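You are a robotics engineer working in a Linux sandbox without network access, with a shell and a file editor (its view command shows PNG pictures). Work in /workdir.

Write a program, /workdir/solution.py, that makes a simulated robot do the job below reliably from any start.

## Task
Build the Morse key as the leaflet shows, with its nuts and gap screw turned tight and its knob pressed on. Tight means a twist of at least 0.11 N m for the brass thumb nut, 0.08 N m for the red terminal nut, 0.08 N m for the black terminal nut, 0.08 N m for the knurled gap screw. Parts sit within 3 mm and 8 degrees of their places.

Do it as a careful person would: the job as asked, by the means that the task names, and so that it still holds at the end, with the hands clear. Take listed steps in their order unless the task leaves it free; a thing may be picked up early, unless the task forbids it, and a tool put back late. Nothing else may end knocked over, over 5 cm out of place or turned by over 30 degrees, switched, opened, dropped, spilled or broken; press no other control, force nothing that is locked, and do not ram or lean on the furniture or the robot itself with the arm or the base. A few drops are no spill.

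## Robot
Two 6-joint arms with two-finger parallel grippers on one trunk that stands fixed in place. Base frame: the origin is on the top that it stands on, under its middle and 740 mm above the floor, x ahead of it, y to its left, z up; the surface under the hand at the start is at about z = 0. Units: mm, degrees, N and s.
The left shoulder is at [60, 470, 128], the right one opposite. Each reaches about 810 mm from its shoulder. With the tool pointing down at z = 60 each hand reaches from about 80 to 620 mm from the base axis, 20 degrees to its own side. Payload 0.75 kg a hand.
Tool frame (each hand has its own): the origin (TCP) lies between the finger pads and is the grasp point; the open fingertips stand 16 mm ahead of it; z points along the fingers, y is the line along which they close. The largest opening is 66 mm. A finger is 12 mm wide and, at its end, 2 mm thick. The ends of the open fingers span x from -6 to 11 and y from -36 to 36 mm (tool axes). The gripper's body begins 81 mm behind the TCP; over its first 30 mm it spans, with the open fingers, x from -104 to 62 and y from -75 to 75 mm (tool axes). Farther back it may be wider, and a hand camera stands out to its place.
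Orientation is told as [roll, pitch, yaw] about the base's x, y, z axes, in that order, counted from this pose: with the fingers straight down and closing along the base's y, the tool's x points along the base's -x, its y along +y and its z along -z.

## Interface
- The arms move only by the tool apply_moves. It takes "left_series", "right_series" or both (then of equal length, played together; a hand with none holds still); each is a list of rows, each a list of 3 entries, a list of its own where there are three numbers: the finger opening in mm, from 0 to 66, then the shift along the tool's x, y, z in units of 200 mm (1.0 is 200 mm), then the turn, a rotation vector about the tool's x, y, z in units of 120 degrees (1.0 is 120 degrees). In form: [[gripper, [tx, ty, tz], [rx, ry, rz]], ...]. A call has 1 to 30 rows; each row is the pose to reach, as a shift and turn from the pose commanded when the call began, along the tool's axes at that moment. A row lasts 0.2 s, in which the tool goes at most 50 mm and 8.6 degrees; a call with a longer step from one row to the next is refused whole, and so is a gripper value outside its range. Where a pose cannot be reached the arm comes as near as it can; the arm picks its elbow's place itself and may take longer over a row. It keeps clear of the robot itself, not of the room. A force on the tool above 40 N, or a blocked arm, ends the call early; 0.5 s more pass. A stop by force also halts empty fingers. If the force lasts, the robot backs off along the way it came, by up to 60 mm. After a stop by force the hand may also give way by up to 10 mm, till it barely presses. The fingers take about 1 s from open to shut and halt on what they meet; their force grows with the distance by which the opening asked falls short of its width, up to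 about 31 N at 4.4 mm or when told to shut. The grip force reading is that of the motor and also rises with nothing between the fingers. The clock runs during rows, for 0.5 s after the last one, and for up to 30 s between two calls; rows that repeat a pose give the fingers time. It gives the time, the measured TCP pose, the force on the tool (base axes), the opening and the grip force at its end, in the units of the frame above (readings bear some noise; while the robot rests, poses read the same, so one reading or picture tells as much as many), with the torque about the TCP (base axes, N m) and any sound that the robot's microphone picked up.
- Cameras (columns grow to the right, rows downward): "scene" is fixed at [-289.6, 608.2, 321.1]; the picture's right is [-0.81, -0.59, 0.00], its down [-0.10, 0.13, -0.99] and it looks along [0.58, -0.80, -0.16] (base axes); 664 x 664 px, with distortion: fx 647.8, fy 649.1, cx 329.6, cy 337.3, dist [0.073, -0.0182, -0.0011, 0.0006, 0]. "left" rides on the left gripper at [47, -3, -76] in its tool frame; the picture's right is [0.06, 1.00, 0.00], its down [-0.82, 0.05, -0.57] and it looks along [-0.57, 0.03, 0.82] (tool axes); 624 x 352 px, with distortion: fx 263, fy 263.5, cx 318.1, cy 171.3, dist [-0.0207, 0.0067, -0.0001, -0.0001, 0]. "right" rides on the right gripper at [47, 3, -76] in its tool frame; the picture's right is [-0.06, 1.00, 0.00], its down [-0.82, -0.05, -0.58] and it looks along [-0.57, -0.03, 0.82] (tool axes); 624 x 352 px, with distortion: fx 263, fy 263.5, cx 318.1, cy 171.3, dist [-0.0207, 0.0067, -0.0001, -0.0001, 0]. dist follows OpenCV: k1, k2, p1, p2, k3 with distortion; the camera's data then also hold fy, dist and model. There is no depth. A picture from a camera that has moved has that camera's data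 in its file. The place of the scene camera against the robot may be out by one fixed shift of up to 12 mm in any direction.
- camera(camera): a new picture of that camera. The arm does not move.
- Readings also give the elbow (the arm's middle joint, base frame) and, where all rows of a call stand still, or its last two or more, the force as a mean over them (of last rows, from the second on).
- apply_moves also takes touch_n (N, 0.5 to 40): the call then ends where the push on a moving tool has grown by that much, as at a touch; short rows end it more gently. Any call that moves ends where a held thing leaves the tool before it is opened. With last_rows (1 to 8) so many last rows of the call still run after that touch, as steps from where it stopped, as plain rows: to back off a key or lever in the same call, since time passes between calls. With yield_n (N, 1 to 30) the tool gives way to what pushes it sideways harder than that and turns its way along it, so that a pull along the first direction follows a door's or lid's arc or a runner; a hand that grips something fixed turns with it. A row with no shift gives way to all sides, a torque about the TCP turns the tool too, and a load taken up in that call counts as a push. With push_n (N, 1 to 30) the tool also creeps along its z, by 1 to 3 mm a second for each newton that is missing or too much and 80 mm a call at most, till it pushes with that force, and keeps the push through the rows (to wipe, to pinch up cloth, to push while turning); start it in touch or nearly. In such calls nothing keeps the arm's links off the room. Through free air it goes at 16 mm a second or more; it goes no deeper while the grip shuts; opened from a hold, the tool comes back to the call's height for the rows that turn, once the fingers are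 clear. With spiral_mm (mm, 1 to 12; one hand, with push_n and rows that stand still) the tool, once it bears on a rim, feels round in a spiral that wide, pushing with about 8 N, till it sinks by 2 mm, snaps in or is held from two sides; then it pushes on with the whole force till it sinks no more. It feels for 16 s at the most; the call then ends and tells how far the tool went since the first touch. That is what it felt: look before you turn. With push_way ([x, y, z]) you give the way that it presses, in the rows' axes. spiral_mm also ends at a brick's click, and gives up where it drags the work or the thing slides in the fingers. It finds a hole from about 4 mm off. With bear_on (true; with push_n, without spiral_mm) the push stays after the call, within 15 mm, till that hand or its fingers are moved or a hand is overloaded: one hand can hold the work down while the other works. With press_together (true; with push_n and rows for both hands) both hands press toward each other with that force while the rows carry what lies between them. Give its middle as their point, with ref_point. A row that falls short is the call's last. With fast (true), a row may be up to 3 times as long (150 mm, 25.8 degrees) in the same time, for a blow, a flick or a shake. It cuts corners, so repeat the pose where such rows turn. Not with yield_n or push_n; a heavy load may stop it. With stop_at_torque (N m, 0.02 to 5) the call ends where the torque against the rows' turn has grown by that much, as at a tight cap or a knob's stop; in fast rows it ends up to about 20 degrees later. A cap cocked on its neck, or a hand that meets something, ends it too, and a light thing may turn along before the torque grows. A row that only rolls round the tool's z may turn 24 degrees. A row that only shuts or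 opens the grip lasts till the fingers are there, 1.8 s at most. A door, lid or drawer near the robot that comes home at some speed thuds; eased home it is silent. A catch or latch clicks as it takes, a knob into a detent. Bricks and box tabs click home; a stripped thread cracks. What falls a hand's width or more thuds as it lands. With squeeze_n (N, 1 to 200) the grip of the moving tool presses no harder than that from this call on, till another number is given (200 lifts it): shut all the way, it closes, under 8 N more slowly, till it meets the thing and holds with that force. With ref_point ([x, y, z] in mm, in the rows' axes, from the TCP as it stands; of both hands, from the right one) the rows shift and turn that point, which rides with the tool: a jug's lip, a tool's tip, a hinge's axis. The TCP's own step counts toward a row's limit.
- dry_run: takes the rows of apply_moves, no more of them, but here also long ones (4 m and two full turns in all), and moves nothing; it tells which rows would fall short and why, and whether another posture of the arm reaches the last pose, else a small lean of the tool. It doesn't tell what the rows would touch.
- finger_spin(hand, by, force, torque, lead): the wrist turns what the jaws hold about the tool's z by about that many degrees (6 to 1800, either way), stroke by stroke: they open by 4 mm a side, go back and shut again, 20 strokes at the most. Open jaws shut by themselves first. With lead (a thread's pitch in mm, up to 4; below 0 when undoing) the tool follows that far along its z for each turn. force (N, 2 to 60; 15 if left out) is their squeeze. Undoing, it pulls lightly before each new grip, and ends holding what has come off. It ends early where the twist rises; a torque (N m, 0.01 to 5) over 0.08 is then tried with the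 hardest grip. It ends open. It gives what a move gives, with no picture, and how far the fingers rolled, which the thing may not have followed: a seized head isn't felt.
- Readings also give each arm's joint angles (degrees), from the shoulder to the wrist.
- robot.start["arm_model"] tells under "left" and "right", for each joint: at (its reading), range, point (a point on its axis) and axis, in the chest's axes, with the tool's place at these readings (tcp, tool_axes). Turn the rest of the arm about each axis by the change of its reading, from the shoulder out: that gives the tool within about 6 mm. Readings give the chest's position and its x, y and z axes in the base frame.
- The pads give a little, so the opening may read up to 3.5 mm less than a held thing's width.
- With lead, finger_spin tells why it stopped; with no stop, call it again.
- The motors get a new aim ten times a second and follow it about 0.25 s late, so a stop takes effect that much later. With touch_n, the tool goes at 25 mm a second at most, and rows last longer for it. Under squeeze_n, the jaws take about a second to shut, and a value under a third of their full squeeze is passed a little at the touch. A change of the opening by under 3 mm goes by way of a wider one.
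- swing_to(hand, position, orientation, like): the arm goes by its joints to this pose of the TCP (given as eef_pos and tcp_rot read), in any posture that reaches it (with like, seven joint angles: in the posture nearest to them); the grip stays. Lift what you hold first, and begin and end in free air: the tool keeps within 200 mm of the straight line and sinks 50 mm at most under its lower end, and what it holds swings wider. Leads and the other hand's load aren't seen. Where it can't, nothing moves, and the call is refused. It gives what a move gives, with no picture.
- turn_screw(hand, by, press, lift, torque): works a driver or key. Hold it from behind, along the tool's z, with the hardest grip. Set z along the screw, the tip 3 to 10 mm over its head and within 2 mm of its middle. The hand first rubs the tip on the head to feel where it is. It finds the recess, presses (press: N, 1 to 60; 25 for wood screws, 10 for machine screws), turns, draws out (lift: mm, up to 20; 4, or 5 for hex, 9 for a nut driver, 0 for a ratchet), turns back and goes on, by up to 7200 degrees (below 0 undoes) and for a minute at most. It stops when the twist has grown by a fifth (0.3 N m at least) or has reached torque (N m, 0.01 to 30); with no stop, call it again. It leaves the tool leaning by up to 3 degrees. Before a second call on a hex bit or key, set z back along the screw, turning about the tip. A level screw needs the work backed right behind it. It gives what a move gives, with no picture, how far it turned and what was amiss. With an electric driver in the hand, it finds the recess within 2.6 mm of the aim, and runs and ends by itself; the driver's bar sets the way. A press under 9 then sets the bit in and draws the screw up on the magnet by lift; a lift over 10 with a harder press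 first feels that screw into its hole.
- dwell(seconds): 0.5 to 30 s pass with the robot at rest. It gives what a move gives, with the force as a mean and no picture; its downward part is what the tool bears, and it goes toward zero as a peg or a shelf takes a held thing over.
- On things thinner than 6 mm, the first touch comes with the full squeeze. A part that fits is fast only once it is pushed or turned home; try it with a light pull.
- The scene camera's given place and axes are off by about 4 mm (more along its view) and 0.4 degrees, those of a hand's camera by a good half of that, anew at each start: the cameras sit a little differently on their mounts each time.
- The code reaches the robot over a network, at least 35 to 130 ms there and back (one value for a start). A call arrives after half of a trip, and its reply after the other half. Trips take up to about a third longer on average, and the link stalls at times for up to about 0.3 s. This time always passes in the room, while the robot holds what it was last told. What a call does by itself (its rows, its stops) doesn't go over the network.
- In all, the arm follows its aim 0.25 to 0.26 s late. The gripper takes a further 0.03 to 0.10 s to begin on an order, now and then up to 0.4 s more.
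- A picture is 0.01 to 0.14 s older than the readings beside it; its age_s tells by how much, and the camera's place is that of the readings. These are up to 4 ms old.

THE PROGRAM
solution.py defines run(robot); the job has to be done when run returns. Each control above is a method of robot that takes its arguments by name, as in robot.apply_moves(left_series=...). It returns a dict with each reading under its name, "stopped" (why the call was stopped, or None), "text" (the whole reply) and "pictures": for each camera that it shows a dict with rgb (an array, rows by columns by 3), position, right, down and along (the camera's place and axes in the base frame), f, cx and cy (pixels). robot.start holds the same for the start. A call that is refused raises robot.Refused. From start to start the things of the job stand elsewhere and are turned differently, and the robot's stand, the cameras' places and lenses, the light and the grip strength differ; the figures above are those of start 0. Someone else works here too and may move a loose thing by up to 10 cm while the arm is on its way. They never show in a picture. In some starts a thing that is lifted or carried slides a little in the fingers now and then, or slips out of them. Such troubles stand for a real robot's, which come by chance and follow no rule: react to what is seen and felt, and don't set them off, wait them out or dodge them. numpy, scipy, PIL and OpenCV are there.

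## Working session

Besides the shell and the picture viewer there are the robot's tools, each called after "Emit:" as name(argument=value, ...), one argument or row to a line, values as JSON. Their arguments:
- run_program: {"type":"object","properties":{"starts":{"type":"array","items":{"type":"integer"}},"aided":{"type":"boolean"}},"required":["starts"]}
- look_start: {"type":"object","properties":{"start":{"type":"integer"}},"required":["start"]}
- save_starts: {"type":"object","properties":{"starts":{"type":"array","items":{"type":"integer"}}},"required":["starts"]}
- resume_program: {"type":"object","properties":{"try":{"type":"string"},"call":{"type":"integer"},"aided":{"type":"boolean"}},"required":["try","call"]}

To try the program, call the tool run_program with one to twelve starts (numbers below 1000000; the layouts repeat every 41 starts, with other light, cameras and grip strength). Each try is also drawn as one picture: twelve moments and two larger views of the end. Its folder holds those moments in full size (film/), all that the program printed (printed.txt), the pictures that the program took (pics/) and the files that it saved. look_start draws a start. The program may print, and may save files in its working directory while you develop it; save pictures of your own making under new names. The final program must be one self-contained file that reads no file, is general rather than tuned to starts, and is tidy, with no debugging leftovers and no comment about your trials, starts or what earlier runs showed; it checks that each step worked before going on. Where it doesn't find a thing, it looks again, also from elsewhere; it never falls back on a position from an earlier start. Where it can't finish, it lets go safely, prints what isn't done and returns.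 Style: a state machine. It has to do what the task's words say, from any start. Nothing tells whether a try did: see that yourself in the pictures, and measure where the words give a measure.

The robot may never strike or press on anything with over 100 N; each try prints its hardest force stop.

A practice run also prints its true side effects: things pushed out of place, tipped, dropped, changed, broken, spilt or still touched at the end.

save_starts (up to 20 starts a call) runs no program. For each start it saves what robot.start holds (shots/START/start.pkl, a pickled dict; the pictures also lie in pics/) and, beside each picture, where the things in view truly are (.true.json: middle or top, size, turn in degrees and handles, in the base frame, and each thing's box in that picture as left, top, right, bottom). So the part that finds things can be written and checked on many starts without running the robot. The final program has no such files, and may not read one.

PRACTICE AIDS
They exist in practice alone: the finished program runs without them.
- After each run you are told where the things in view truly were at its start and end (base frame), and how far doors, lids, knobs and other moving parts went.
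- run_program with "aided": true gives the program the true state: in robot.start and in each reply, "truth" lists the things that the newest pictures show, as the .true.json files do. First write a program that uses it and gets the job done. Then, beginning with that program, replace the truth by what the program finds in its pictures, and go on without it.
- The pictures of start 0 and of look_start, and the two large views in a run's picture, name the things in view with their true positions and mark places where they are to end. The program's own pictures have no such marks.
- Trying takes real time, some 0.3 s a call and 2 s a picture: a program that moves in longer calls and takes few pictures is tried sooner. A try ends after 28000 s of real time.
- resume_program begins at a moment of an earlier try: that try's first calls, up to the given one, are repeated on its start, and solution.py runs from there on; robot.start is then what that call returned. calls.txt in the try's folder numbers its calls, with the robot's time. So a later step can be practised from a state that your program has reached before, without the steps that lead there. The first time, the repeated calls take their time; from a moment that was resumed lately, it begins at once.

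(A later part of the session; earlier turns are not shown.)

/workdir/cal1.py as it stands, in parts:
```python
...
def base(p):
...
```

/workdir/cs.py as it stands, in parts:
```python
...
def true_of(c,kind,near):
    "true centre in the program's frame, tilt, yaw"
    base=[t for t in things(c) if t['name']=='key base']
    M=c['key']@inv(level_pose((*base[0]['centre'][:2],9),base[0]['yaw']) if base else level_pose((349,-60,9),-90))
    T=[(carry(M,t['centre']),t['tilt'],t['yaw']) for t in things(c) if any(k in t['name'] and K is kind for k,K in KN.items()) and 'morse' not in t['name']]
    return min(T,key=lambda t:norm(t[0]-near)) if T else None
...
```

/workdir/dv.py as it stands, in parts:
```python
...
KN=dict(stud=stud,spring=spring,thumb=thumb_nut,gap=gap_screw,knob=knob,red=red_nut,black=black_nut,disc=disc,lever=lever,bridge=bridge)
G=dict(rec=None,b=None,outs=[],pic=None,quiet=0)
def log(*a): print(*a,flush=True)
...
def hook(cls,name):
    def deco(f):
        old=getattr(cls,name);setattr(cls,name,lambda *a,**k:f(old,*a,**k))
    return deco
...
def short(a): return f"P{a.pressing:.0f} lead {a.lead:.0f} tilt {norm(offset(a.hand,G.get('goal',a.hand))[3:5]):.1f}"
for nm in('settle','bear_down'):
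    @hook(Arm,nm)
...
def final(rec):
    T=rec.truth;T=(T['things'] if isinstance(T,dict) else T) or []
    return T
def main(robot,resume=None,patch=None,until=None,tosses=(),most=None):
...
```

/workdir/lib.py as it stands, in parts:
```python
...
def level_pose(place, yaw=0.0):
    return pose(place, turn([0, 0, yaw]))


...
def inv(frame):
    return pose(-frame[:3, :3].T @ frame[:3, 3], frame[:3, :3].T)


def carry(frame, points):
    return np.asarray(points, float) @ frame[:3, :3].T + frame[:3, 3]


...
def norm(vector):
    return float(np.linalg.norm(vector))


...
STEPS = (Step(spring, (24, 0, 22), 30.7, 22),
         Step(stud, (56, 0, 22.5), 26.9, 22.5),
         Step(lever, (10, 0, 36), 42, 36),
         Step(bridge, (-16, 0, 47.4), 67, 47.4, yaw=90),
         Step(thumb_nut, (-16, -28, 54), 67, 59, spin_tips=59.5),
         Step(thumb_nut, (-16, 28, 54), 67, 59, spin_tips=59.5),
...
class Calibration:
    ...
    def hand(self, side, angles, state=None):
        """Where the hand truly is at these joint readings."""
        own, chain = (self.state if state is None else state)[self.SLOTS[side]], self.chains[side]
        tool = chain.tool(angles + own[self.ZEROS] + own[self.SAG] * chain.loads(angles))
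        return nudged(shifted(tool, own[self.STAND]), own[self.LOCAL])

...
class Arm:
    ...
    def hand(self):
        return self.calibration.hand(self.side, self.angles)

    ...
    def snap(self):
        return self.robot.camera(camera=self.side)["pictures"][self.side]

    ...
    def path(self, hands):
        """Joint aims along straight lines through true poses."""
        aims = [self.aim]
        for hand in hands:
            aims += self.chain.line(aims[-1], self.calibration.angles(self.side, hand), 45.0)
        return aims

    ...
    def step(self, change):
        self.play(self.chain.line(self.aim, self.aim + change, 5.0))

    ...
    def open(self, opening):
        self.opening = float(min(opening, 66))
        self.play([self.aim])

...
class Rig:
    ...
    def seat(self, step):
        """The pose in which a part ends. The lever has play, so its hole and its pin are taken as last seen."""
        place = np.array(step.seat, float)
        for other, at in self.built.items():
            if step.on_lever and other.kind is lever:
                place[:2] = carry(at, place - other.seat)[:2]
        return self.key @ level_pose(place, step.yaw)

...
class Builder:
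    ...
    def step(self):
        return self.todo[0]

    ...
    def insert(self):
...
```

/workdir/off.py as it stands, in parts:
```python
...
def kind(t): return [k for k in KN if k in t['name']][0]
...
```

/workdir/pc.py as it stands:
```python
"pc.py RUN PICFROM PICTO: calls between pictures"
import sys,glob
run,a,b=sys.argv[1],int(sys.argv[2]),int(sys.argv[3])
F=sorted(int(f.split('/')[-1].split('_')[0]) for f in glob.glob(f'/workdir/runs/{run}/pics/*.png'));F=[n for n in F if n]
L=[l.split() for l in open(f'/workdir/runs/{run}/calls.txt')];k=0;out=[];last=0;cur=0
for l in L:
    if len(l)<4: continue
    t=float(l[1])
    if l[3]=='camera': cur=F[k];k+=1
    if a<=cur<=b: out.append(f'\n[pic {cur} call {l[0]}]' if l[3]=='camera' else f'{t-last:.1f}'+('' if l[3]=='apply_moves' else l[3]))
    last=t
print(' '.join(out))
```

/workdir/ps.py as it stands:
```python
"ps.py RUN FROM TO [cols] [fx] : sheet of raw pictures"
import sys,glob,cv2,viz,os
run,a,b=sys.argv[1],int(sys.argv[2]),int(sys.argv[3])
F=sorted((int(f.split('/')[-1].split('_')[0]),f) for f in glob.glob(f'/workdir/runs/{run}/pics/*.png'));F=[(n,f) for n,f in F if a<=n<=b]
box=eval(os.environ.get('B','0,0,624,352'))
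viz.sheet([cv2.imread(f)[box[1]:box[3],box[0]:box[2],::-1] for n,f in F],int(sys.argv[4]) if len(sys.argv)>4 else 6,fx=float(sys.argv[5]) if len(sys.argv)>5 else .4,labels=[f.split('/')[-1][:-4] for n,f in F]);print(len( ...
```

View /workdir/pics/a.png

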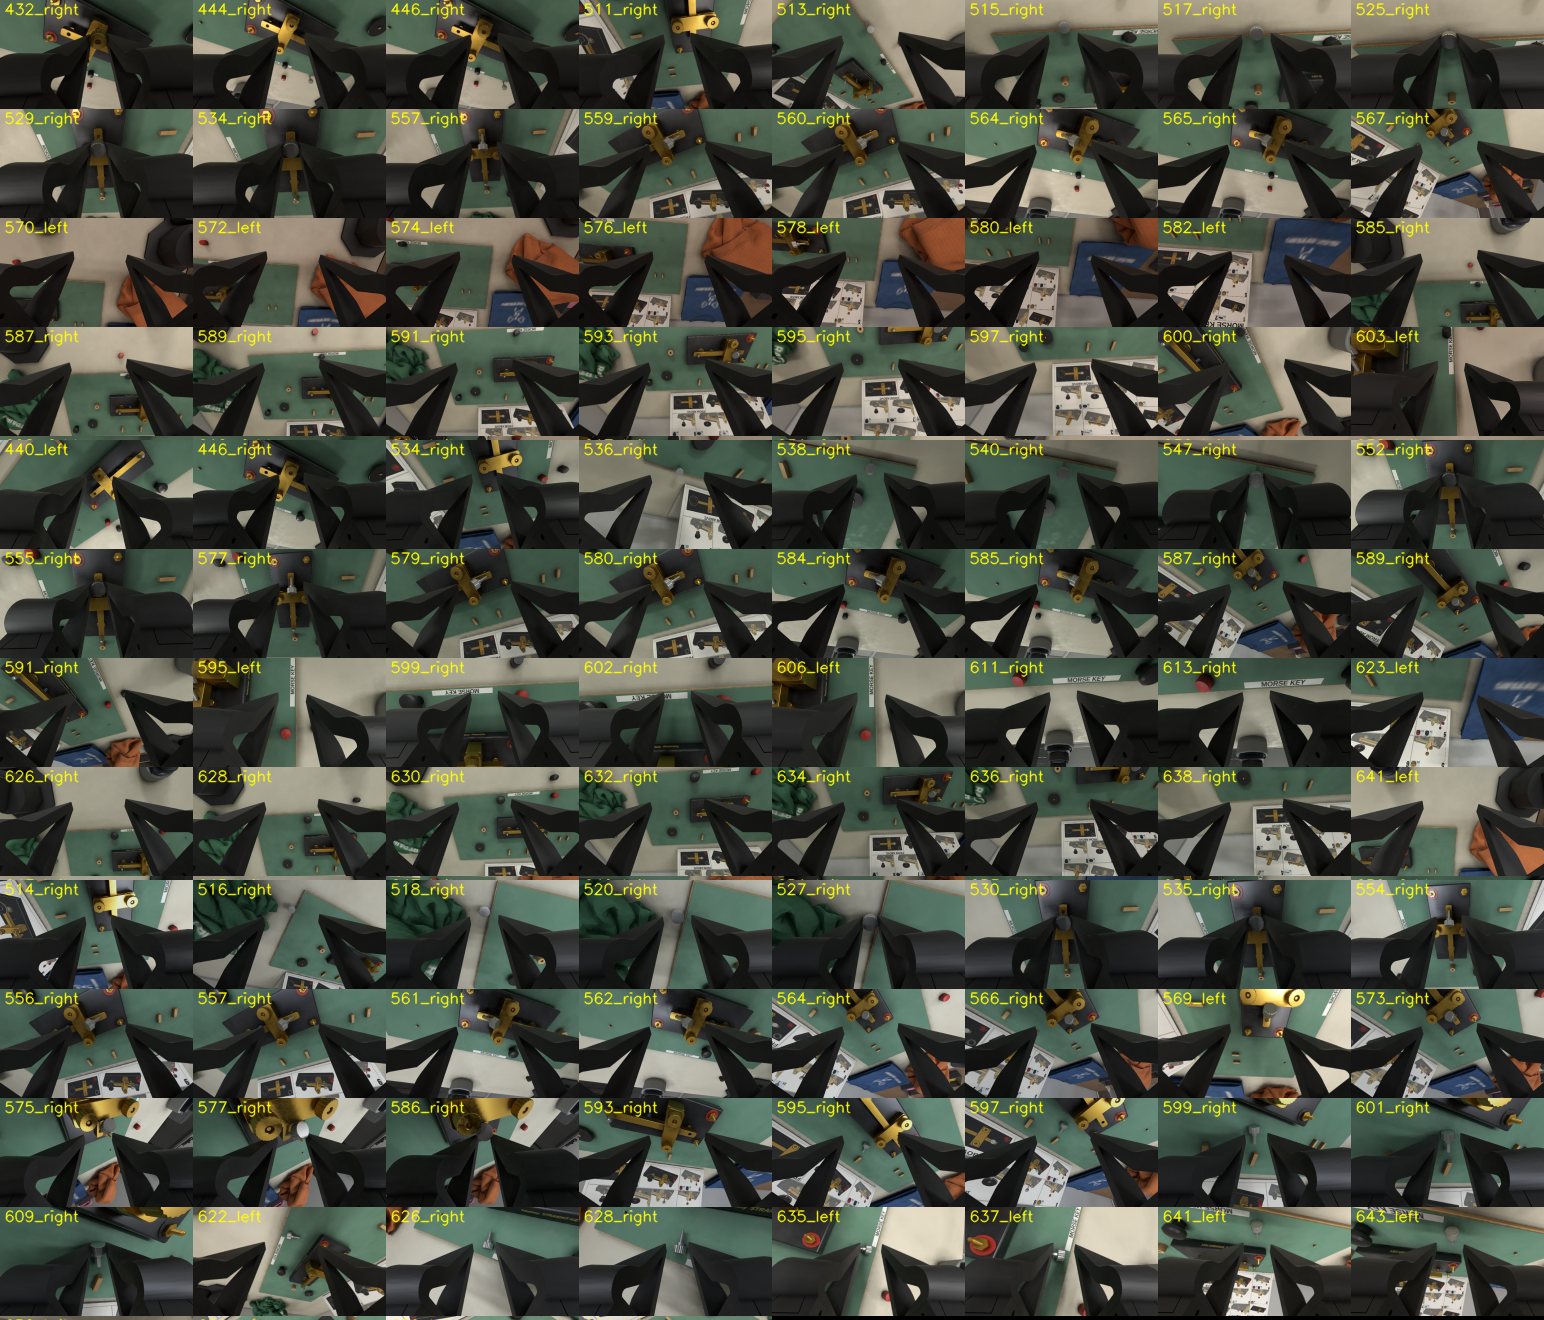

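```bash
cd /workdir; cat >> dv.py <<'EOF'
def probe(tag):
    "a picture only for its truth"
    b=G['b']
    if not G.get('probe') or G.get('state')!='INSERT' or STEPS.index(b.step) not in G['probe'] or b.held is None: return
    arm=b.rig.arm;arm.snap();T={t['name']:t for t in final(G['rec'])};base=T.get('key base')
    if not base: return
    M=inv(level_pose((*base['centre'][:2],9),base['yaw']));me=inv(b.rig.key)@arm.hand@b.held.at
    out=[f"{n[-6:]} {carry(M,t['centre'])} tilt {t['tilt']} z {t['foot_top_z']}" for n,t in T.items() if n=='key lever' or any(k in n and K is b.step.kind for k,K in KN.items()) and norm(np.array(t['centre'][:2])-b.rig.seat(b.step)[:2,3])<20]
    log(f'    TRUE {tag}',' | '.join(out),'| me',carry(me,[0,0,np.ptp(b.step.kind.shape.points[:,2])/2]),'tip',me[:3,3],'seat',(inv(b.rig.key)@b.rig.seat(b.step))[:2,3])
for nm in('settle','bear_down','stir'):
    @hook(Arm,nm)
    def _(old,s,*a,nm=nm): old(s,*a);probe(nm)
EOF
cat > solution.py <<'EOF'
import sys;sys.path.insert(0,'/workdir')
import dv
def run(robot):
    dv.G['probe']=[6]
    dv.main(robot,until=lambda b,state:len(b.todo)<=5 and dv.G['state']=='CHECK')
EOF
python3 -c "import dv"
```

```text
(no output)
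```

Emit:
run_program(
  starts=[209,212,214,215],
  aided=true,
)

```text
start 209: the program ran to its end; ended at 717 s after 504 calls; force stops 0; side effects: none; picture: runs/035_start209/film.png
truly, at the start (base frame, mm): contact stud middle [370.0, 133.0, 16.0], turned 123.0 degrees; coil spring middle [164.0, -35.0, 7.0], turned -58.0 degrees; key lever middle [484.0, -64.0, 32.0], turned -90.0 degrees; bearing bridge middle [419.0, 126.0, 22.0], turned -90.0 degrees; finger disc middle [444.0, -239.0, 21.0], turned -90.0 degrees; brass thumb nut middle [183.0, -207.0, 7.0], turned 167.0 degrees; brass thumb nut middle [432.0, 64.0, 16.0], turned -90.0 degrees; knurled gap screw middle [262.0, -366.0, 16.0], turned -58.0 degrees; key knob middle [260.0, -121.0, 23.0], turned -169.0 degrees; red terminal nut middle [169.0, 77.0, 9.0], turned 43.0 degrees; key base middle [349.0, -60.0, 43.0], turned -90.0 degrees; green work board middle [374.0, -64.0, 14.0], turned -90.0 degrees; morse key leaflet middle [651.0, -56.0, 133.0], turned -90.0 degrees; orange t-shirt middle [278.0, 398.0, 51.0]; green t-shirt middle [329.0, -518.0, 42.0]; folded blue t-shirt middle [582.0, 387.0, 29.0], turned -89.0 degrees
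truly, at the end (base frame, mm): contact stud middle [349.0, -116.0, 38.0], turned -117.0 degrees; coil spring middle [349.0, -83.0, 38.0], turned 141.0 degrees; key lever middle [350.0, -69.0, 58.0], turned -90.0 degrees; bearing bridge middle [350.0, -44.0, 60.0], turned 0.0 degrees; finger disc middle [444.0, -239.0, 21.0], turned -90.0 degrees; brass thumb nut middle [377.0, -44.0, 70.0], turned -3.0 degrees; brass thumb nut middle [321.0, -44.0, 70.0], turned -155.0 degrees; knurled gap screw middle [350.0, -18.0, 64.0], turned -168.0 degrees; key knob middle [260.0, -121.0, 23.0], turned -169.0 degrees; red terminal nut middle [169.0, 77.0, 9.0], turned 43.0 degrees; black terminal nut middle [126.0, -271.0, 9.0], turned 4.0 degrees; key base middle [349.0, -60.0, 43.0], turned -90.0 degrees; green work board middle [374.0, -64.0, 14.0], turned -90.0 degrees; orange t-shirt middle [278.0, 398.0, 51.0]; morse key leaflet middle [651.0, -56.0, 133.0], turned -90.0 degrees
left 5

start 212: the program ran to its end; ended at 757 s after 570 calls; force stops 0; side effects: none; picture: runs/035_start212/film.png
truly, at the start (base frame, mm): contact stud middle [522.0, -99.0, 16.0], turned -109.0 degrees; coil spring middle [375.0, 123.0, 16.0], turned -112.0 degrees; key lever middle [484.0, -64.0, 32.0], turned -90.0 degrees; bearing bridge middle [419.0, 126.0, 22.0], turned -90.0 degrees; finger disc middle [444.0, -239.0, 21.0], turned -90.0 degrees; brass thumb nut middle [375.0, 81.0, 16.0], turned -105.0 degrees; brass thumb nut middle [146.0, 30.0, 7.0], turned 17.0 degrees; knurled gap screw middle [203.0, -210.0, 16.0], turned 153.0 degrees; key knob middle [470.0, -317.0, 23.0], turned -88.0 degrees; red terminal nut middle [154.0, -118.0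, 9.0], turned 150.0 degrees; black terminal nut middle [230.0, -92.0, 18.0], turned 169.0 degrees; key base middle [349.0, -60.0, 43.0], turned -90.0 degrees; green work board middle [374.0, -64.0, 14.0], turned -90.0 degrees; green t-shirt middle [329.0, -518.0, 42.0]; morse key leaflet middle [649.0, -26.0, 133.0], turned -89.0 degrees
truly, at the end (base frame, mm): coil spring middle [349.0, -84.0, 38.0], turned -110.0 degrees; key lever middle [349.0, -68.0, 58.0], turned -90.0 degrees; bearing bridge middle [350.0, -44.0, 60.0], turned -179.0 degrees; finger disc middle [444.0, -239.0, 21.0], turned -90.0 degrees; brass thumb nut middle [321.0, -44.0, 70.0], turned -153.0 degrees; brass thumb nut middle [377.0, -44.0, 70.0], turned -28.0 degrees; knurled gap screw middle [349.0, -7.0, 59.0], turned 45.0 degrees; key knob middle [470.0, -317.0, 23.0], turned -88.0 degrees; red terminal nut middle [154.0, -118.0, 9.0], turned 150.0 degrees; black terminal nut middle [230.0, -92.0, 18.0], turned 169.0 degrees; key base middle [349.0, -60.0, 43.0], turned -90.0 degrees; green work board middle [374.0, -64.0, 14.0], turned -90.0 degrees; orange t-shirt middle [278.0, 398.0, 51.0]; morse key leaflet middle [649.0, -26.0, 133.0], turned -89.0 degrees; folded blue t-shirt middle [582.0, 387.0, 29.0], turned -89.0 degrees; folded blue t-shirt middle [588.0, 394.0, 10.0], turned -91.0 degrees
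left 5

start 214: the program ran to its end; ended at 745 s after 522 calls; force stops 0; side effects: none; picture: runs/035_start214/film.png
truly, at the start (base frame, mm): contact stud middle [487.0, 183.0, 16.0], turned 57.0 degrees; coil spring middle [465.0, 148.0, 16.0], turned -150.0 degrees; key lever middle [484.0, -64.0, 32.0], turned -90.0 degrees; bearing bridge middle [419.0, 126.0, 22.0], turned -90.0 degrees; finger disc middle [444.0, -239.0, 21.0], turned -90.0 degrees; brass thumb nut middle [477.0, 93.0, 16.0], turned 165.0 degrees; brass thumb nut middle [505.0, 46.0, 16.0], turned -62.0 degrees; knurled gap screw middle [520.0, -263.0, 25.0], turned 28.0 degrees; key knob middle [235.0, -147.0, 23.0], turned 77.0 degrees; red terminal nut middle [234.0, 39.0, 18.0], turned 13.0 degrees; black terminal nut middle [178.0, 31.0, 9.0], turned -39.0 degrees; key base middle [349.0, -60.0, 43.0], turned -90.0 degrees; green work board middle [374.0, -64.0, 14.0], turned -90.0 degrees; orange t-shirt middle [278.0, 398.0, 51.0]; morse key leaflet middle [669.0, -17.0, 133.0], turned -91.0 degrees; green t-shirt middle [328.0, -518.0, 42.0]
truly, at the end (base frame, mm): contact stud middle [349.0, -116.0, 38.0], turned -94.0 degrees; coil spring middle [349.0, -84.0, 38.0], turned -143.0 degrees; key lever middle [349.0, -69.0, 58.0], turned -91.0 degrees; bearing bridge middle [348.0, -44.0, 60.0], turned 1.0 degrees; finger disc middle [444.0, -239.0, 21.0], turned -90.0 degrees; brass thumb nut middle [321.0, -44.0, 70.0], turned 125.0 degrees; brass thumb nut middle [377.0, -44.0, 70.0], turned -79.0 degrees; knurled gap screw middle [350.0, -8.0, 59.0], turned 56.0 degrees; key knob middle [235.0, -147.0, 23.0], turned 77.0 degrees;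 red terminal nut middle [234.0, 39.0, 18.0], turned 12.0 degrees; black terminal nut middle [178.0, 31.0, 9.0], turned -39.0 degrees; key base middle [349.0, -60.0, 43.0], turned -90.0 degrees; green work board middle [374.0, -64.0, 14.0], turned -90.0 degrees; orange t-shirt middle [278.0, 398.0, 51.0]; morse key leaflet middle [669.0, -17.0, 133.0], turned -91.0 degrees; folded blue t-shirt middle [583.0, 387.0, 29.0], turned -89.0 degrees
left 5

start 215: the program ran to its end; ended at 856 s after 573 calls; force stops 0; side effects: none; picture: runs/035_start215/film.png
truly, at the start (base frame, mm): contact stud middle [348.0, 194.0, 16.0], turned -178.0 degrees; coil spring middle [416.0, -160.0, 16.0], turned -76.0 degrees; key lever middle [484.0, -64.0, 32.0], turned -90.0 degrees; bearing bridge middle [419.0, 126.0, 22.0], turned -90.0 degrees; finger disc middle [444.0, -239.0, 21.0], turned -90.0 degrees; brass thumb nut middle [262.0, 186.0, 16.0], turned -9.0 degrees; brass thumb nut middle [58.0, 75.0, 7.0], turned -34.0 degrees; knurled gap screw middle [179.0, -252.0, 16.0], turned -178.0 degrees; key knob middle [463.0, -310.0, 23.0], turned -75.0 degrees; red terminal nut middle [215.0, -200.0, 18.0], turned -122.0 degrees; black terminal nut middle [289.0, -334.0, 18.0], turned 32.0 degrees; key base middle [349.0, -60.0, 43.0], turned -90.0 degrees; green work board middle [374.0, -64.0, 14.0], turned -90.0 degrees; green t-shirt middle [329.0, -518.0, 42.0]; orange t-shirt middle [278.0, 398.0, 51.0]; morse key leaflet middle [663.0, -93.0, 133.0], turned -92.0 degrees
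truly, at the end (base frame, mm): contact stud middle [349.0, -115.0, 38.0], turned 153.0 degrees; coil spring middle [350.0, -84.0, 38.0], turned 21.0 degrees; key lever middle [350.0, -69.0, 58.0], turned -90.0 degrees; bearing bridge middle [349.0, -43.0, 60.0], turned 0.0 degrees; finger disc middle [444.0, -239.0, 21.0], turned -90.0 degrees; brass thumb nut middle [321.0, -44.0, 70.0], turned -28.0 degrees; brass thumb nut middle [377.0, -44.0, 70.0], turned -13.0 degrees; knurled gap screw middle [350.0, -18.0, 65.0], turned -154.0 degrees; key knob middle [463.0, -310.0, 23.0], turned -75.0 degrees; red terminal nut middle [215.0, -200.0, 18.0], turned -122.0 degrees; black terminal nut middle [289.0, -334.0, 18.0], turned 32.0 degrees; key base middle [349.0, -60.0, 43.0], turned -90.0 degrees; green work board middle [374.0, -64.0, 14.0], turned -90.0 degrees; orange t-shirt middle [278.0, 398.0, 51.0]; morse key leaflet middle [663.0, -93.0, 133.0], turned -92.0 degrees; folded blue t-shirt middle [582.0, 387.0, 29.0], turned -89.0 degrees
left 5
```

```bash
cd /workdir; for r in 209 215 212; do echo == $r; grep -A200 "gap screw: GRASP" runs/035_start$r/log.txt | grep -v "base q" | sed -E 's/  +/ /g; s/ d \[[^]]*\]//; s/\[ /[/g; s/ lever \[/ L[/' | awk '/CHECK/{exit} {print}' | grep -v "^ \[[0-9]*\] stir" | cut -c1-190 | tail -42; done
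```

```text
== 209
 [457] shut gap 16.7
 [458] seen s-3 q0.18 c [263.7 -362.5 15.3] tilt 0 true [262.0, -366.0, 16.0] z0 0.0 tilt 1 yaw -58.0
 [458] seen s0 q0.20 c [264.1 -362.4 14.7] tilt 1 true [262.0, -366.0, 16.0] z0 0.0 tilt 1 yaw -58.0
[459] t=670 gap screw: INSERT
 lever q0.60 n422 [9.7 0.9 35.9] [-0.2 0. 0.5]
 [461] seen s18 q0.41 c [348.1 -6.2 86.7] tilt 1 key [-50.3 -1.2 61.7] true [348.0, -9.0, 87.0] z0 71.0 tilt 1 yaw -162.0
 [461] seen s22 q0.44 c [348.1 -6.7 86.5] tilt 3 key [-49.2 -1.3 61.6] true [348.0, -9.0, 87.0] z0 71.0 tilt 1 yaw -162.0
 lever q0.62 n405 [9.5 0.8 35.9] [-0.2 -0.1 0.4]
 [463] seen s19 q0.40 c [348.6 -5. 86.3] tilt 1 key [-51.7 -0.7 61.4] true [348.0, -7.0, 87.0] z0 71.0 tilt 2 yaw -162.0
 [463] seen s18 q0.40 c [348.6 -5. 86.2] tilt 1 key [-51.6 -0.7 61.3] true [348.0, -7.0, 87.0] z0 71.0 tilt 2 yaw -162.0
 [465] settle x2 miss [0.2 0.8 1. ] P-2 lead -6 tilt 1.3 r61
 TRUE settle L[9. 1. 49.] tilt 0 z [45.0, 72.0] | screw [-53. 0. 69.] tilt 2 z [62.0, 95.0] | me [-51.9 0.2 68.6] tip [-51.6 0.1 52.7] seat [-52.4 0.3]
 lever q0.64 n409 [9.4 0.8 35.8] [-0.2 -0. 0.4]
 [467] seen s12 q0.33 c [349.6 -5. 77.8] tilt 1 key [-51.6 0.2 52.9] true [349.0, -7.0, 78.0] z0 62.0 tilt 2 yaw -163.0
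 [467] seen s13 q0.34 c [349.6 -5. 77.9] tilt 2 key [-51.5 0.2 53. ] true [349.0, -7.0, 78.0] z0 62.0 tilt 2 yaw -163.0
 [470] settle x3 miss [-0. 0.5 2.8] P-1 lead -8 tilt 1.3 r62
 TRUE settle L[9. 1. 49.] tilt 0 z [45.0, 72.0] | screw [-53. 0. 62.] tilt 2 z [55.0, 88.0] | me [-52.4 0.5 61.8] tip [-52.1 0.3 45.9] seat [-52.5 0.3]
 [474] bear_down x3 miss [-0.1 -0.6 2.2] P-2 lead -4 tilt 0.9 r63
 TRUE bear_down L[8. 1. 51.] tilt 3 z [42.0, 77.0] | screw [-54. 0. 60.] tilt 2 z [53.0, 86.0] | me [-53.4 0.5 59.5] tip [-53.2 0.4 43.5] seat [-52.5 0.3]
 [476] bear_down x1 miss [-0.2 -0.8 -8.3] P3 lead -2 tilt 0.9 r63
 TRUE bear_down L[8. 1. 51.] tilt 5 z [41.0, 80.0] | screw [-54. 1. 59.] tilt 2 z [51.0, 84.0] | me [-53.6 0.6 58.7] tip [-53.4 0.5 42.7] seat [-52.5 0.3]
 stir 0.9 h 41.8 miss [-0.6 -0.7] P6 lead -3 tilt 0.7
 TRUE stir L[8. 1. 52.] tilt 6 z [40.0, 81.0] | screw [-55. 1. 58.] tilt 2 z [51.0, 83.0] | me [-53.4 0.9 57.7] tip [-53.3 0.9 41.8] seat [-52.5 0.3]
 [479] bear_down x0 miss [-0.6 -0.7 -7.4] P6 lead -3 tilt 0.7 r63
 TRUE bear_down L[8. 1. 52.] tilt 6 z [40.0, 81.0] | screw [-55. 1. 58.] tilt 2 z [51.0, 83.0] | me [-53.4 0.9 57.7] tip [-53.3 0.9 41.8] seat [-52.5 0.3]
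 stir 1.5 h 41.8 miss [-0.6 -0.5] P6 lead -3 tilt 0.7
 TRUE stir L[8. 1. 52.] tilt 6 z [40.0, 81.0] | screw [-54. 1. 58.] tilt 2 z [51.0, 83.0] | me [-53.2 0.9 57.7] tip [-53.1 0.9 41.8] seat [-52.5 0.3]
 [482] bear_down x0 miss [-0.6 -0.5 -7.4] P6 lead -3 tilt 0.7 r63
 TRUE bear_down L[8. 1. 52.] tilt 6 z [40.0, 81.0] | screw [-54. 1. 58.] tilt 2 z [51.0, 83.0] | me [-53.2 0.9 57.7] tip [-53.1 0.9 41.8] seat [-52.5 0.3]
 stir 2.1 h 41.9 miss [0.2 0.9] P3 lead -3 tilt 1.0
 TRUE stir L[8. 1. 52.] tilt 6 z [40.0, 81.0] | screw [-53. 0. 58.] tilt 2 z [51.0, 84.0] | me [-51.9 0.2 57.8] tip [-51.7 0.1 41.9] seat [-52.5 0.3]
 [486] bear_down x1 miss [-0.2 0.4 -7.3] P6 lead -0 tilt 0.9 r63
 TRUE bear_down L[8. 1. 52.] tilt 6 z [40.0, 81.0] | screw [-54. 0. 58.] tilt 2 z [51.0, 83.0] | me [-52.4 0.6 57.7] tip [-52.1 0.5 41.7] seat [-52.5 0.3]
 stir 2.7 h 41.0 miss [0.2 -0.4] P5 lead -1 tilt 0.9
 TRUE stir L[8. 1. 52.] tilt 6 z [40.0, 81.0] | screw [-54. 0. 58.] tilt 1 z [51.0, 83.0] | me [-53.2 0.2 57. ] tip [-52.9 0.1 41. ] seat [-52.5 0.3]
 [489] bear_down x0 miss [0.2 -0.4 -6.6] P5 lead -1 tilt 0.9 r63
 TRUE bear_down L[8. 1. 52.] tilt 6 z [40.0, 81.0] | screw [-54. 0. 58.] tilt 1 z [51.0, 83.0] | me [-53.2 0.2 57. ] tip [-52.9 0.1 41. ] seat [-52.5 0.3]
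 stir 3.4 h 40.4 miss [-0.9 0.7] P4 lead -1 tilt 0.8
 TRUE stir L[8. 1. 52.] tilt 6 z [40.0, 81.0] | screw [-54. 1. 58.] tilt 5 z [50.0, 84.0] | me [-52. 1.3 56.3] tip [-51.8 1.2 40.4] seat [-52.5 0.3]
 [492] bear_down x0 miss [-0.9 0.7 -6. ] P4 lead -1 tilt 0.8 r64
 TRUE bear_down L[8. 1. 52.] tilt 6 z [40.0, 81.0] | screw [-54. 1. 58.] tilt 5 z [50.0, 84.0] | me [-52. 1.3 56.3] tip [-51.8 1.2 40.4] seat [-52.5 0.3]
 push -2 z 86.8 P-3 lead -11 tilt 0.7
== 215
 [517] seen s12 q0.37 c [180.4 -250.7 15.1] tilt 0 true [179.0, -252.0, 16.0] z0 0.0 tilt 0 yaw -178.0
 [520] settle x3 miss [-0.3 0.1 -0.4] P2 lead 1 tilt 0.4 r141
 [521] settle x1 miss [-0.2 0.4 -0.7] P1 lead 0 tilt 0.4 r141
 [522] shut gap 16.6
 [523] seen s-9 q0.10 c [180.5 -251.2 14.8] tilt 1 true [180.0, -252.0, 16.0] z0 0.0 tilt 0 yaw -177.0
 [523] seen s-7 q0.13 c [180.4 -251.4 13.6] tilt 2 true [180.0, -252.0, 16.0] z0 0.0 tilt 0 yaw -177.0
[524] t=795 gap screw: INSERT
 lever q0.48 n263 [9.6 0.5 36. ] [0. -0.2 -0. ]
 [527] seen s13 q0.38 c [347.5 -6.1 87.1] tilt 1 key [-51.5 -1.1 62.2] true [348.0, -8.0, 87.0] z0 71.0 tilt 1 yaw -146.0
 [527] seen s15 q0.39 c [347.4 -6.5 86.9] tilt 3 key [-50.8 -1.3 62. ] true [348.0, -8.0, 87.0] z0 71.0 tilt 1 yaw -146.0
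 [529] settle x2 miss [-0.3 0.6 1.1] P-3 lead -5 tilt 1.4 r58
 TRUE settle L[9. 1. 49.] tilt 0 z [45.0, 72.0] | screw [-53. 1. 69.] tilt 1 z [62.0, 94.0] | me [-52.2 1. 68.5] tip [-51.8 0.8 52.6] seat [-52.4 0.6]
 lever q0.55 n243 [9.6 0.4 36. ] [0. -0.4 0.1]
 [531] seen s14 q0.38 c [349.5 -5.9 77.6] tilt 2 key [-51.6 0.9 52.7] true [350.0, -7.0, 78.0] z0 62.0 tilt 1 yaw -146.0
 [531] seen s16 q0.39 c [349.5 -6.3 77.3] tilt 3 key [-50.9 0.7 52.4] true [350.0, -7.0, 78.0] z0 62.0 tilt 1 yaw -146.0
 [538] settle x7 miss [-0.3 -1.1 3.3] P-0 lead -7 tilt 1.2 r59
 TRUE settle L[8. 1. 50.] tilt 1 z [44.0, 73.0] | screw [-54. 1. 62.] tilt 1 z [54.0, 87.0] | me [-53.7 0.7 61.3] tip [-53.5 0.6 45.4] seat [-52.4 0.3]
 [540] bear_down x1 miss [-0.2 -1. 2.2] P-4 lead -7 tilt 1.2 r60
 TRUE bear_down L[8. 1. 51.] tilt 4 z [42.0, 78.0] | screw [-54. 1. 60.] tilt 1 z [53.0, 85.0] | me [-53.6 0.7 59.4] tip [-53.3 0.5 43.5] seat [-52.4 0.3]
 [543] bear_down x2 miss [-0.5 -0.8 -7.2] P5 lead -3 tilt 1.1 r60
 TRUE bear_down L[8. 1. 52.] tilt 6 z [40.0, 82.0] | screw [-54. 1. 58.] tilt 1 z [51.0, 83.0] | me [-53.4 0.9 57.5] tip [-53.2 0.8 41.6] seat [-52.4 0.3]
 stir 0.9 h 41.4 miss [-1. -1.3] P2 lead -3 tilt 0.7
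 TRUE stir L[8. 0. 52.] tilt 6 z [40.0, 82.0] | screw [-54. 1. 58.] tilt 1 z [51.0, 83.0] | me [-53.9 1.4 57.3] tip [-53.7 1.3 41.4] seat [-52.4 0.3]
 [547] bear_down x1 miss [-0.8 -1.2 -7.1] P3 lead -0 tilt 0.7 r61
 TRUE bear_down L[8. 0. 52.] tilt 6 z [40.0, 82.0] | screw [-54. 1. 58.] tilt 1 z [51.0, 83.0] | me [-53.7 1.2 57.4] tip [-53.5 1. 41.5] seat [-52.4 0.3]
 stir 1.5 h 40.9 miss [-0.3 -1.2] P2 lead -1 tilt 0.8
 TRUE stir L[8. 0. 52.] tilt 6 z [40.0, 82.0] | screw [-54. 1. 58.] tilt 1 z [51.0, 83.0] | me [-53.7 0.7 56.8] tip [-53.6 0.6 40.9] seat [-52.4 0.3]
 [551] bear_down x1 miss [-0.3 -1.3 -6.5] P7 lead 2 tilt 0.8 r61
 TRUE bear_down L[8. 0. 52.] tilt 6 z [40.0, 82.0] | screw [-54. 1. 58.] tilt 1 z [51.0, 83.0] | me [-53.8 0.7 56.8] tip [-53.7 0.6 40.9] seat [-52.4 0.3]
 stir 2.1 h 40.6 miss [-0.8 -1.5] P7 lead 2 tilt 0.7
 TRUE stir L[8. 0. 52.] tilt 7 z [39.0, 83.0] | screw [-55. 1. 58.] tilt 1 z [50.0, 83.0] | me [-54. 1.2 56.5] tip [-53.9 1.1 40.6] seat [-52.4 0.3]
 [554] bear_down x0 miss [-0.8 -1.5 -6.2] P7 lead 2 tilt 0.7 r61
 TRUE bear_down L[8. 0. 52.] tilt 7 z [39.0, 83.0] | screw [-55. 1. 58.] tilt 1 z [50.0, 83.0] | me [-54. 1.2 56.5] tip [-53.9 1.1 40.6] seat [-52.4 0.3]
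 stir 2.7 h 40.0 miss [-0.2 -0.2] P5 lead 1 tilt 1.0
 TRUE stir L[8. 0. 52.] tilt 7 z [39.0, 83.0] | screw [-54. 1. 58.] tilt 3 z [50.0, 83.0] | me [-52.9 0.6 55.9] tip [-52.6 0.4 40. ] seat [-52.4 0.3]
 [557] bear_down x0 miss [-0.2 -0.2 -5.6] P5 lead 1 tilt 1.0 r61
 TRUE bear_down L[8. 0. 52.] tilt 7 z [39.0, 83.0] | screw [-54. 1. 58.] tilt 3 z [50.0, 83.0] | me [-52.9 0.6 55.9] tip [-52.6 0.4 40. ] seat [-52.4 0.3]
 stir 3.4 h 39.5 miss [-0.3 0.3] P3 lead 1 tilt 1.1
 TRUE stir L[8. 0. 52.] tilt 6 z [40.0, 82.0] | screw [-54. 1. 58.] tilt 4 z [50.0, 84.0] | me [-52.3 0.7 55.4] tip [-52.1 0.6 39.5] seat [-52.4 0.3]
 [561] bear_down x1 miss [-0.4 -0.2 -5.2] P6 lead 4 tilt 0.9 r61
 TRUE bear_down L[8. 1. 52.] tilt 7 z [39.0, 82.0] | screw [-54. 1. 58.] tilt 4 z [50.0, 83.0] | me [-52.8 0.8 55.5] tip [-52.6 0.7 39.6] seat [-52.4 0.3]
 push -2 z 86.4 P-2 lead -10 tilt 0.8
== 212
[536] t=722 gap screw: GRASP
 plan right yaw -0 lean 0 grip 0 open 34 cost 0.0 joints [60. 1. 128. 1. 51. 62.] 0.5s
 [538] seen s12 q0.39 c [209.6 -213.1 15.6] tilt 0 true [203.0, -210.0, 16.0] z0 0.0 tilt 0 yaw 153.0
 [540] seen s9 q0.31 c [210. -213. 15.3] tilt 0 true [203.0, -210.0, 16.0] z0 0.0 tilt 0 yaw 153.0
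 [542] settle x2 miss [0.4 0.7 -1. ] P0 lead -0 tilt 0.4 r127
 [544] settle x2 miss [0.1 -0.3 -0.9] P1 lead 0 tilt 0.4 r127
 [545] shut gap 16.4
 [546] seen s3 q0.23 c [209.7 -214.7 15.8] tilt 2 true [203.0, -212.0, 16.0] z0 0.0 tilt 1 yaw 151.0
 [546] seen s8 q0.28 c [210.5 -214.8 15.4] tilt 4 true [203.0, -212.0, 16.0] z0 0.0 tilt 1 yaw 151.0
[547] t=738 gap screw: INSERT
 lever q0.46 n269 [9.8 -0.4 36.1] [-0. 0. -0.3]
 [549] seen s15 q0.38 c [356.1 -12.8 86.7] tilt 0 key [-52.2 -1.8 61.8] true [348.0, -7.0, 87.0] z0 70.0 tilt 3 yaw 46.0
 [549] seen s14 q0.36 c [356.1 -12.5 87. ] tilt 0 key [-52.7 -1.7 62.1] true [348.0, -7.0, 87.0] z0 70.0 tilt 3 yaw 46.0
 [551] settle x2 miss [-0.4 0.7 -0.4] P-0 lead -4 tilt 0.3 r57
 TRUE settle L[9. 0. 49.] tilt 0 z [45.0, 72.0] | screw [-52. 1. 70.] tilt 3 z [63.0, 96.0] | me [-51.5 0.3 70. ] tip [-51.5 0.3 54.1] seat [-52.2 -0.1]
 lever q0.55 n271 [9.1 -0.3 35.9] [0.1 -0.6 0.1]
 [553] seen s16 q0.38 c [358.2 -13.5 79.2] tilt 0 key [-51.5 0.3 54.3] true [350.0, -7.0, 79.0] z0 63.0 tilt 3 yaw 46.0
 [553] seen s16 q0.38 c [358.2 -13.4 79.3] tilt 0 key [-51.5 0.3 54.3] true [350.0, -7.0, 79.0] z0 63.0 tilt 3 yaw 46.0
 [560] settle x7 miss [-0. 0.6 3.2] P-5 lead -7 tilt 0.3 r58
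 TRUE settle L[8. 0. 49.] tilt 1 z [44.0, 72.0] | screw [-53. 0. 62.] tilt 2 z [54.0, 87.0] | me [-52.4 -0.3 61.4] tip [-52.3 -0.3 45.5] seat [-52.8 -0.4]
 [562] bear_down x1 miss [-1. -0.9 2.2] P0 lead -7 tilt 0.1 r58
 TRUE bear_down L[8. 0. 51.] tilt 4 z [42.0, 78.0] | screw [-54. 1. 59.] tilt 1 z [52.0, 85.0] | me [-53.7 0.6 59.4] tip [-53.7 0.6 43.5] seat [-52.8 -0.4]
 [565] bear_down x2 miss [0.4 -1. -1.6] P3 lead -9 tilt 0.1 r60
 TRUE bear_down L[8. 0. 49.] tilt 1 z [44.0, 72.0] | screw [-52. -1. 52.] tilt 4 z [44.0, 78.0] | me [-53.9 -0.8 51.9] tip [-53.9 -0.7 36. ] seat [-52.8 -0.4]
 push -2 z 80.8 P-5 lead -11 tilt 0.1
```

```bash
cd /workdir; cat > stirs.py <<'EOF'
import glob,sys,re,collections
R=collections.defaultdict(list)
for f in sorted(glob.glob(f'/workdir/runs/{sys.argv[1]}/log.txt')):
    cur=None
    for l in open(f):
        m=re.match(r'\[\d+\] t=\d+ (.*): (\w+)',l)
        if m:
            if cur and cur[2]: R[cur[0]].append(f'{cur[1]}{cur[3]}')
            cur=[m[1],0,False,''] if m[2]=='INSERT' else None
        elif cur:
            if l.startswith('  stir'): cur[1]+=1
            if 'bear_down x' in l: cur[2]=True
            if "didn't go in" in l: cur[3]='!'
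for k,v in R.items(): print(k,' '.join(v))
EOF
python3 stirs.py '03[15]*'
```

```text
coil spring 0 0 0 0 0 0 0 0 0 0
contact stud 1 0 0 0 0 0 0 5 1
lever 0 0 0 0 0 0 0 0 0
bridge 1 0 1 0 0 0
brass thumb nut 0 0 0 0 0 0 0 1 0 0 0 0
gap screw 0 4 0 5 0 0 5
finger disc 0
knob 0
```

```bash
cd /workdir; python3 ps.py 034_start210 90 330 10 0.5 >/dev/null; B=240,50,400,210 python3 ps.py 034_start210 90 400 12 0.8
```

```text
36
```

View /workdir/pics/a.png

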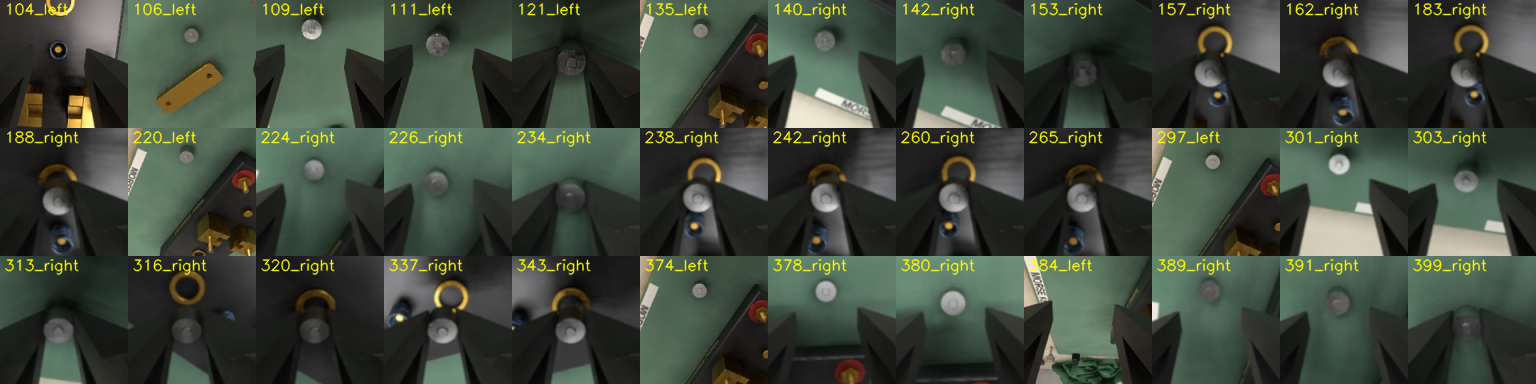

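```bash
cd /workdir; for f in runs/035_*/log.txt runs/031_start12[45]/log.txt; do echo $f; awk '/contact stud: GRASP/{p=1;n=0} /contact stud: NEXT/{p=0} p' $f | grep -E "shut|bear_down|stir|push|settle" | sed -E 's/  +/ /g; s/\[ /[/g; s/miss //; s/tilt.*//' | tail -14 | awk '/stir/{s=1} {a=a $0 ";"} END{print a}' | cut -c1-900; awk '/contact stud: INSERT/{p=1} /contact stud: NEXT/{p=0} p' $f | grep seen | sed -E 's/  +/ /g; s/ d \[[^]]*\]//' | tail -4 | sed -n '1p;3p' | cut -c1-150; done
```

```text
runs/035_start209/log.txt
 [88] settle x3 [0.5 -0.7 -0.8] P-0 lead 7 ; [91] settle x3 [0.2 0. 1.1] P-2 lead 5 ; [92] shut gap 11.7; [99] settle x3 [0.2 -0.9 0.5] P-0 lead 6 ; [101] bear_down x2 [0.2 -0.2 -1.5] P3 lead 8 ; push -2 z 30.4 P1 lead 3 ; [115] settle x3 [-0.5 0.1 -0.3] P0 lead 3 ; [117] settle x2 [0.4 0. -0.3] P-1 lead 4 ; [118] shut gap 11.9; [126] settle x3 [0.3 0.5 -0.4] P0 lead 5 ; [129] settle x2 [-0.1 0.4 0.4] P-1 lead 3 ; [132] bear_down x3 [-0.1 -0.2 3.3] P-1 lead 3 ; [133] bear_down x1 [0.1 -0.1 -0.5] P5 lead 6 ; push -2 z 51.5 P1 lead 1 ;
 [127] seen s-3 q0.11 c [ 349.4 -114.1 50.8] tilt 0 key [56.6 -0.2 35.3] true [349.0, -116.0, 50.0] z0 44.0 tilt 1 yaw -117.0
 [137] seen s17 q0.73 c [ 349.2 -113.8 38.9] tilt 2 key [56.2 -0.2 23.4] true [349.0, -116.0, 38.0] z0 31.0 tilt 0 yaw -117.0
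runs/035_start212/log.txt
 [133] settle x4 [0.5 -0.2 1.3] P-5 lead 1 ; [134] settle x1 [0.7 -0. -0.3] P-6 lead 1 ; [135] shut gap 11.8; [143] settle x3 [0.6 0.5 1. ] P-0 lead 4 ; [150] settle x6 [-0.1 0.3 1.5] P-2 lead 3 ; [153] bear_down x3 [-0.2 -0.3 2.9] P0 lead 5 ; [154] bear_down x1 [0.1 -0.3 -0.6] P4 lead 7 ; push -2 z 53.5 P-1 lead 1 ;
 [144] seen s12 q0.40 c [ 356.6 -120.6 49.3] tilt 1 key [56.4 -0.5 33.7] true [349.0, -116.0, 48.0] z0 42.0 tilt 1 yaw 70.0
 [158] seen s13 q0.63 c [ 357.4 -120. 38.7] tilt 1 key [55.5 0.1 23.2] true [349.0, -115.0, 38.0] z0 31.0 tilt 0 yaw 70.0
runs/035_start214/log.txt
 [126] settle x7 [-0.1 0.3 3.8] P-2 lead 2 ; [128] bear_down x2 [-0.2 -0.2 1.6] P-0 lead 5 ; [129] bear_down x1 [-0.7 -0.4 -1.8] P5 lead 7 ; stir 0.9 h 24.4 [-0.7 -0.4] P4 lead 7 ; [130] bear_down x0 [-0.7 -0.4 -1.9] P4 lead 7 ; stir 1.5 h 24.4 [-0.7 -0.4] P7 lead 7 ; [131] bear_down x0 [-0.7 -0.4 -1.9] P7 lead 7 ; stir 2.1 h 24.4 [-0.7 -0.4] P7 lead 7 ; [132] bear_down x0 [-0.7 -0.4 -1.9] P7 lead 7 ; stir 2.7 h 24.3 [-0.5 0.1] P5 lead 7 ; [133] bear_down x0 [-0.5 0.1 -1.8] P5 lead 7 ; stir 3.4 h 24.4 [-0.4 0. ] P5 lead 7 ; [134] bear_down x0 [-0.4 0. -1.9] P5 lead 7 ; push -2 z 51.8 P-1 lead -0 ;
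 [119] seen s31 q0.73 c [ 356.4 -112.6 50.8] tilt 1 key [56.1 0.1 35.2] true [349.0, -116.0, 50.0] z0 44.0 tilt 0 yaw -93.0
 [138] seen s15 q0.70 c [ 356.4 -111.9 38.7] tilt 1 key [55.9 0.3 23.2] true [349.0, -116.0, 38.0] z0 31.0 tilt 0 yaw -94.0
runs/035_start215/log.txt
 [95] shut gap 11.9; [101] settle x3 [-0.2 -0.8 0.2] P0 lead 6 ; [104] bear_down x3 [-0.8 0.8 -0.1] P4 lead 10 ; push -2 z 30.2 P-2 lead 4 ; [119] settle x4 [-0.6 0.9 1. ] P-2 lead 1 ; [121] settle x2 [0.3 0.3 0.8] P-2 lead 1 ; [122] shut gap 11.7; [128] settle x2 [-0.2 0.1 -0.8] P-1 lead 3 ; [132] settle x3 [0.4 0.1 1.5] P-4 lead -0 ; [136] bear_down x4 [-0.2 -0.4 1.2] P4 lead 5 ; [136] bear_down x0 [-0.2 -0.4 -3.2] P4 lead 5 ; stir 0.9 h 23.2 [0. -0.4] P-0 lead 3 ; [138] bear_down x1 [-0.1 -0.5 -0.6] P4 lead 6 ; push -2 z 51.5 P-3 lead -2 ;
 [129] seen s29 q0.72 c [ 347.8 -113.8 51.1] tilt 1 key [56. -0.2 35.6] true [349.0, -116.0, 50.0] z0 43.0 tilt 1 yaw 153.0
 [142] seen s10 q0.56 c [ 348.4 -113.4 38.5] tilt 1 key [55.7 0.4 23. ] true [349.0, -115.0, 38.0] z0 31.0 tilt 0 yaw 153.0
runs/031_start124/log.txt
 [224] settle x0 [0.1 -0.2 -0.3] P-2 lead 1 ; [225] shut gap 0.0; [266] settle x3 [-0.5 0.6 -0.2] P0 lead 4 ; [270] settle x4 [0.8 -0.8 -0.9] P7 lead 6 ; [271] shut gap 11.7; [277] settle x2 [0.3 1. -0.5] P-0 lead 3 ; [281] bear_down x4 [0.5 -0.6 1.6] P4 lead 7 ; push -2 z 28.5 P-1 lead 0 ; [297] settle x3 [-0.5 -0.6 -0.1] P-0 lead 3 ; [299] settle x2 [0. -0.5 -0.5] P1 lead 4 ; [300] shut gap 0.2; [327] settle x3 [0.3 0.2 0.2] P0 lead 4 ; [331] settle x4 [-0.5 -1.2 -1.8] P7 lead 7 ; [332] shut gap 0.1;
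runs/031_start125/log.txt
 [92] settle x3 [0.6 0.3 2.5] P-0 lead 0 ; [92] settle x0 [0.6 0.3 -0.5] P-0 lead 0 ; [93] shut gap 12.2; [100] settle x2 [-0.3 0.3 -0.8] P-0 lead 3 ; [105] settle x4 [0.3 0.3 0.7] P-1 lead 3 ; [108] bear_down x3 [0. -0.4 0.9] P4 lead 6 ; [108] bear_down x0 [0. -0.4 -3.5] P4 lead 6 ; stir 0.9 h 23.2 [-0. 0.4] P3 lead 3 ; [109] bear_down x0 [-0. 0.4 -0.7] P3 lead 3 ; push -2 z 51.3 P-1 lead 1 ;
 [101] seen s18 q0.50 c [ 349.2 -118.5 51.1] tilt 1 key [56.2 0.3 35.6] true [349.0, -116.0, 50.0] z0 43.0 tilt 0 yaw 32.0
 [113] seen s15 q0.69 c [ 350.1 -118.4 38.1] tilt 1 key [56.1 0.3 22.6] true [349.0, -116.0, 38.0] z0 31.0 tilt 0 yaw 32.0
```

```bash
cd /workdir; ls runs/034_start212/pics/*.png | wc -l; python3 ps.py 034_start212 1150 1330 8 0.31; python3 pc.py 034_start212 1150 1330 | cut -c1-150 | awk 'length>45' | head -20
```

```text
303
49
[pic 1151 call 1088] 1.9 0.9 1.9 0.8swing_to 3.6 
[pic 1189 call 1125] 2.5 1.0 0.9 1.1 1.0 1.3 2.0 0.8swing_to 5.6 
[pic 1226 call 1161] 2.3 0.7 0.8 0.8 0.8 0.8 0.7 0.8 2.2 1.1 2.2 3.2 
[pic 1249 call 1184] 3.0 0.7 1.0 0.7 0.8 0.8 0.7 0.8 2.6 1.3 2.2 0.8swing_to 6.2 0.9 
[pic 1268 call 1203] 2.6 0.8 0.7 0.8 0.8 0.7 0.8 0.8 5.9 1.0 2.2 6.2 1.1 
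[pic 1288 call 1222] 2.0 1.3 0.7 0.8 0.8 0.7 0.8 0.7 6.0 1.3 2.1 6.3 
```

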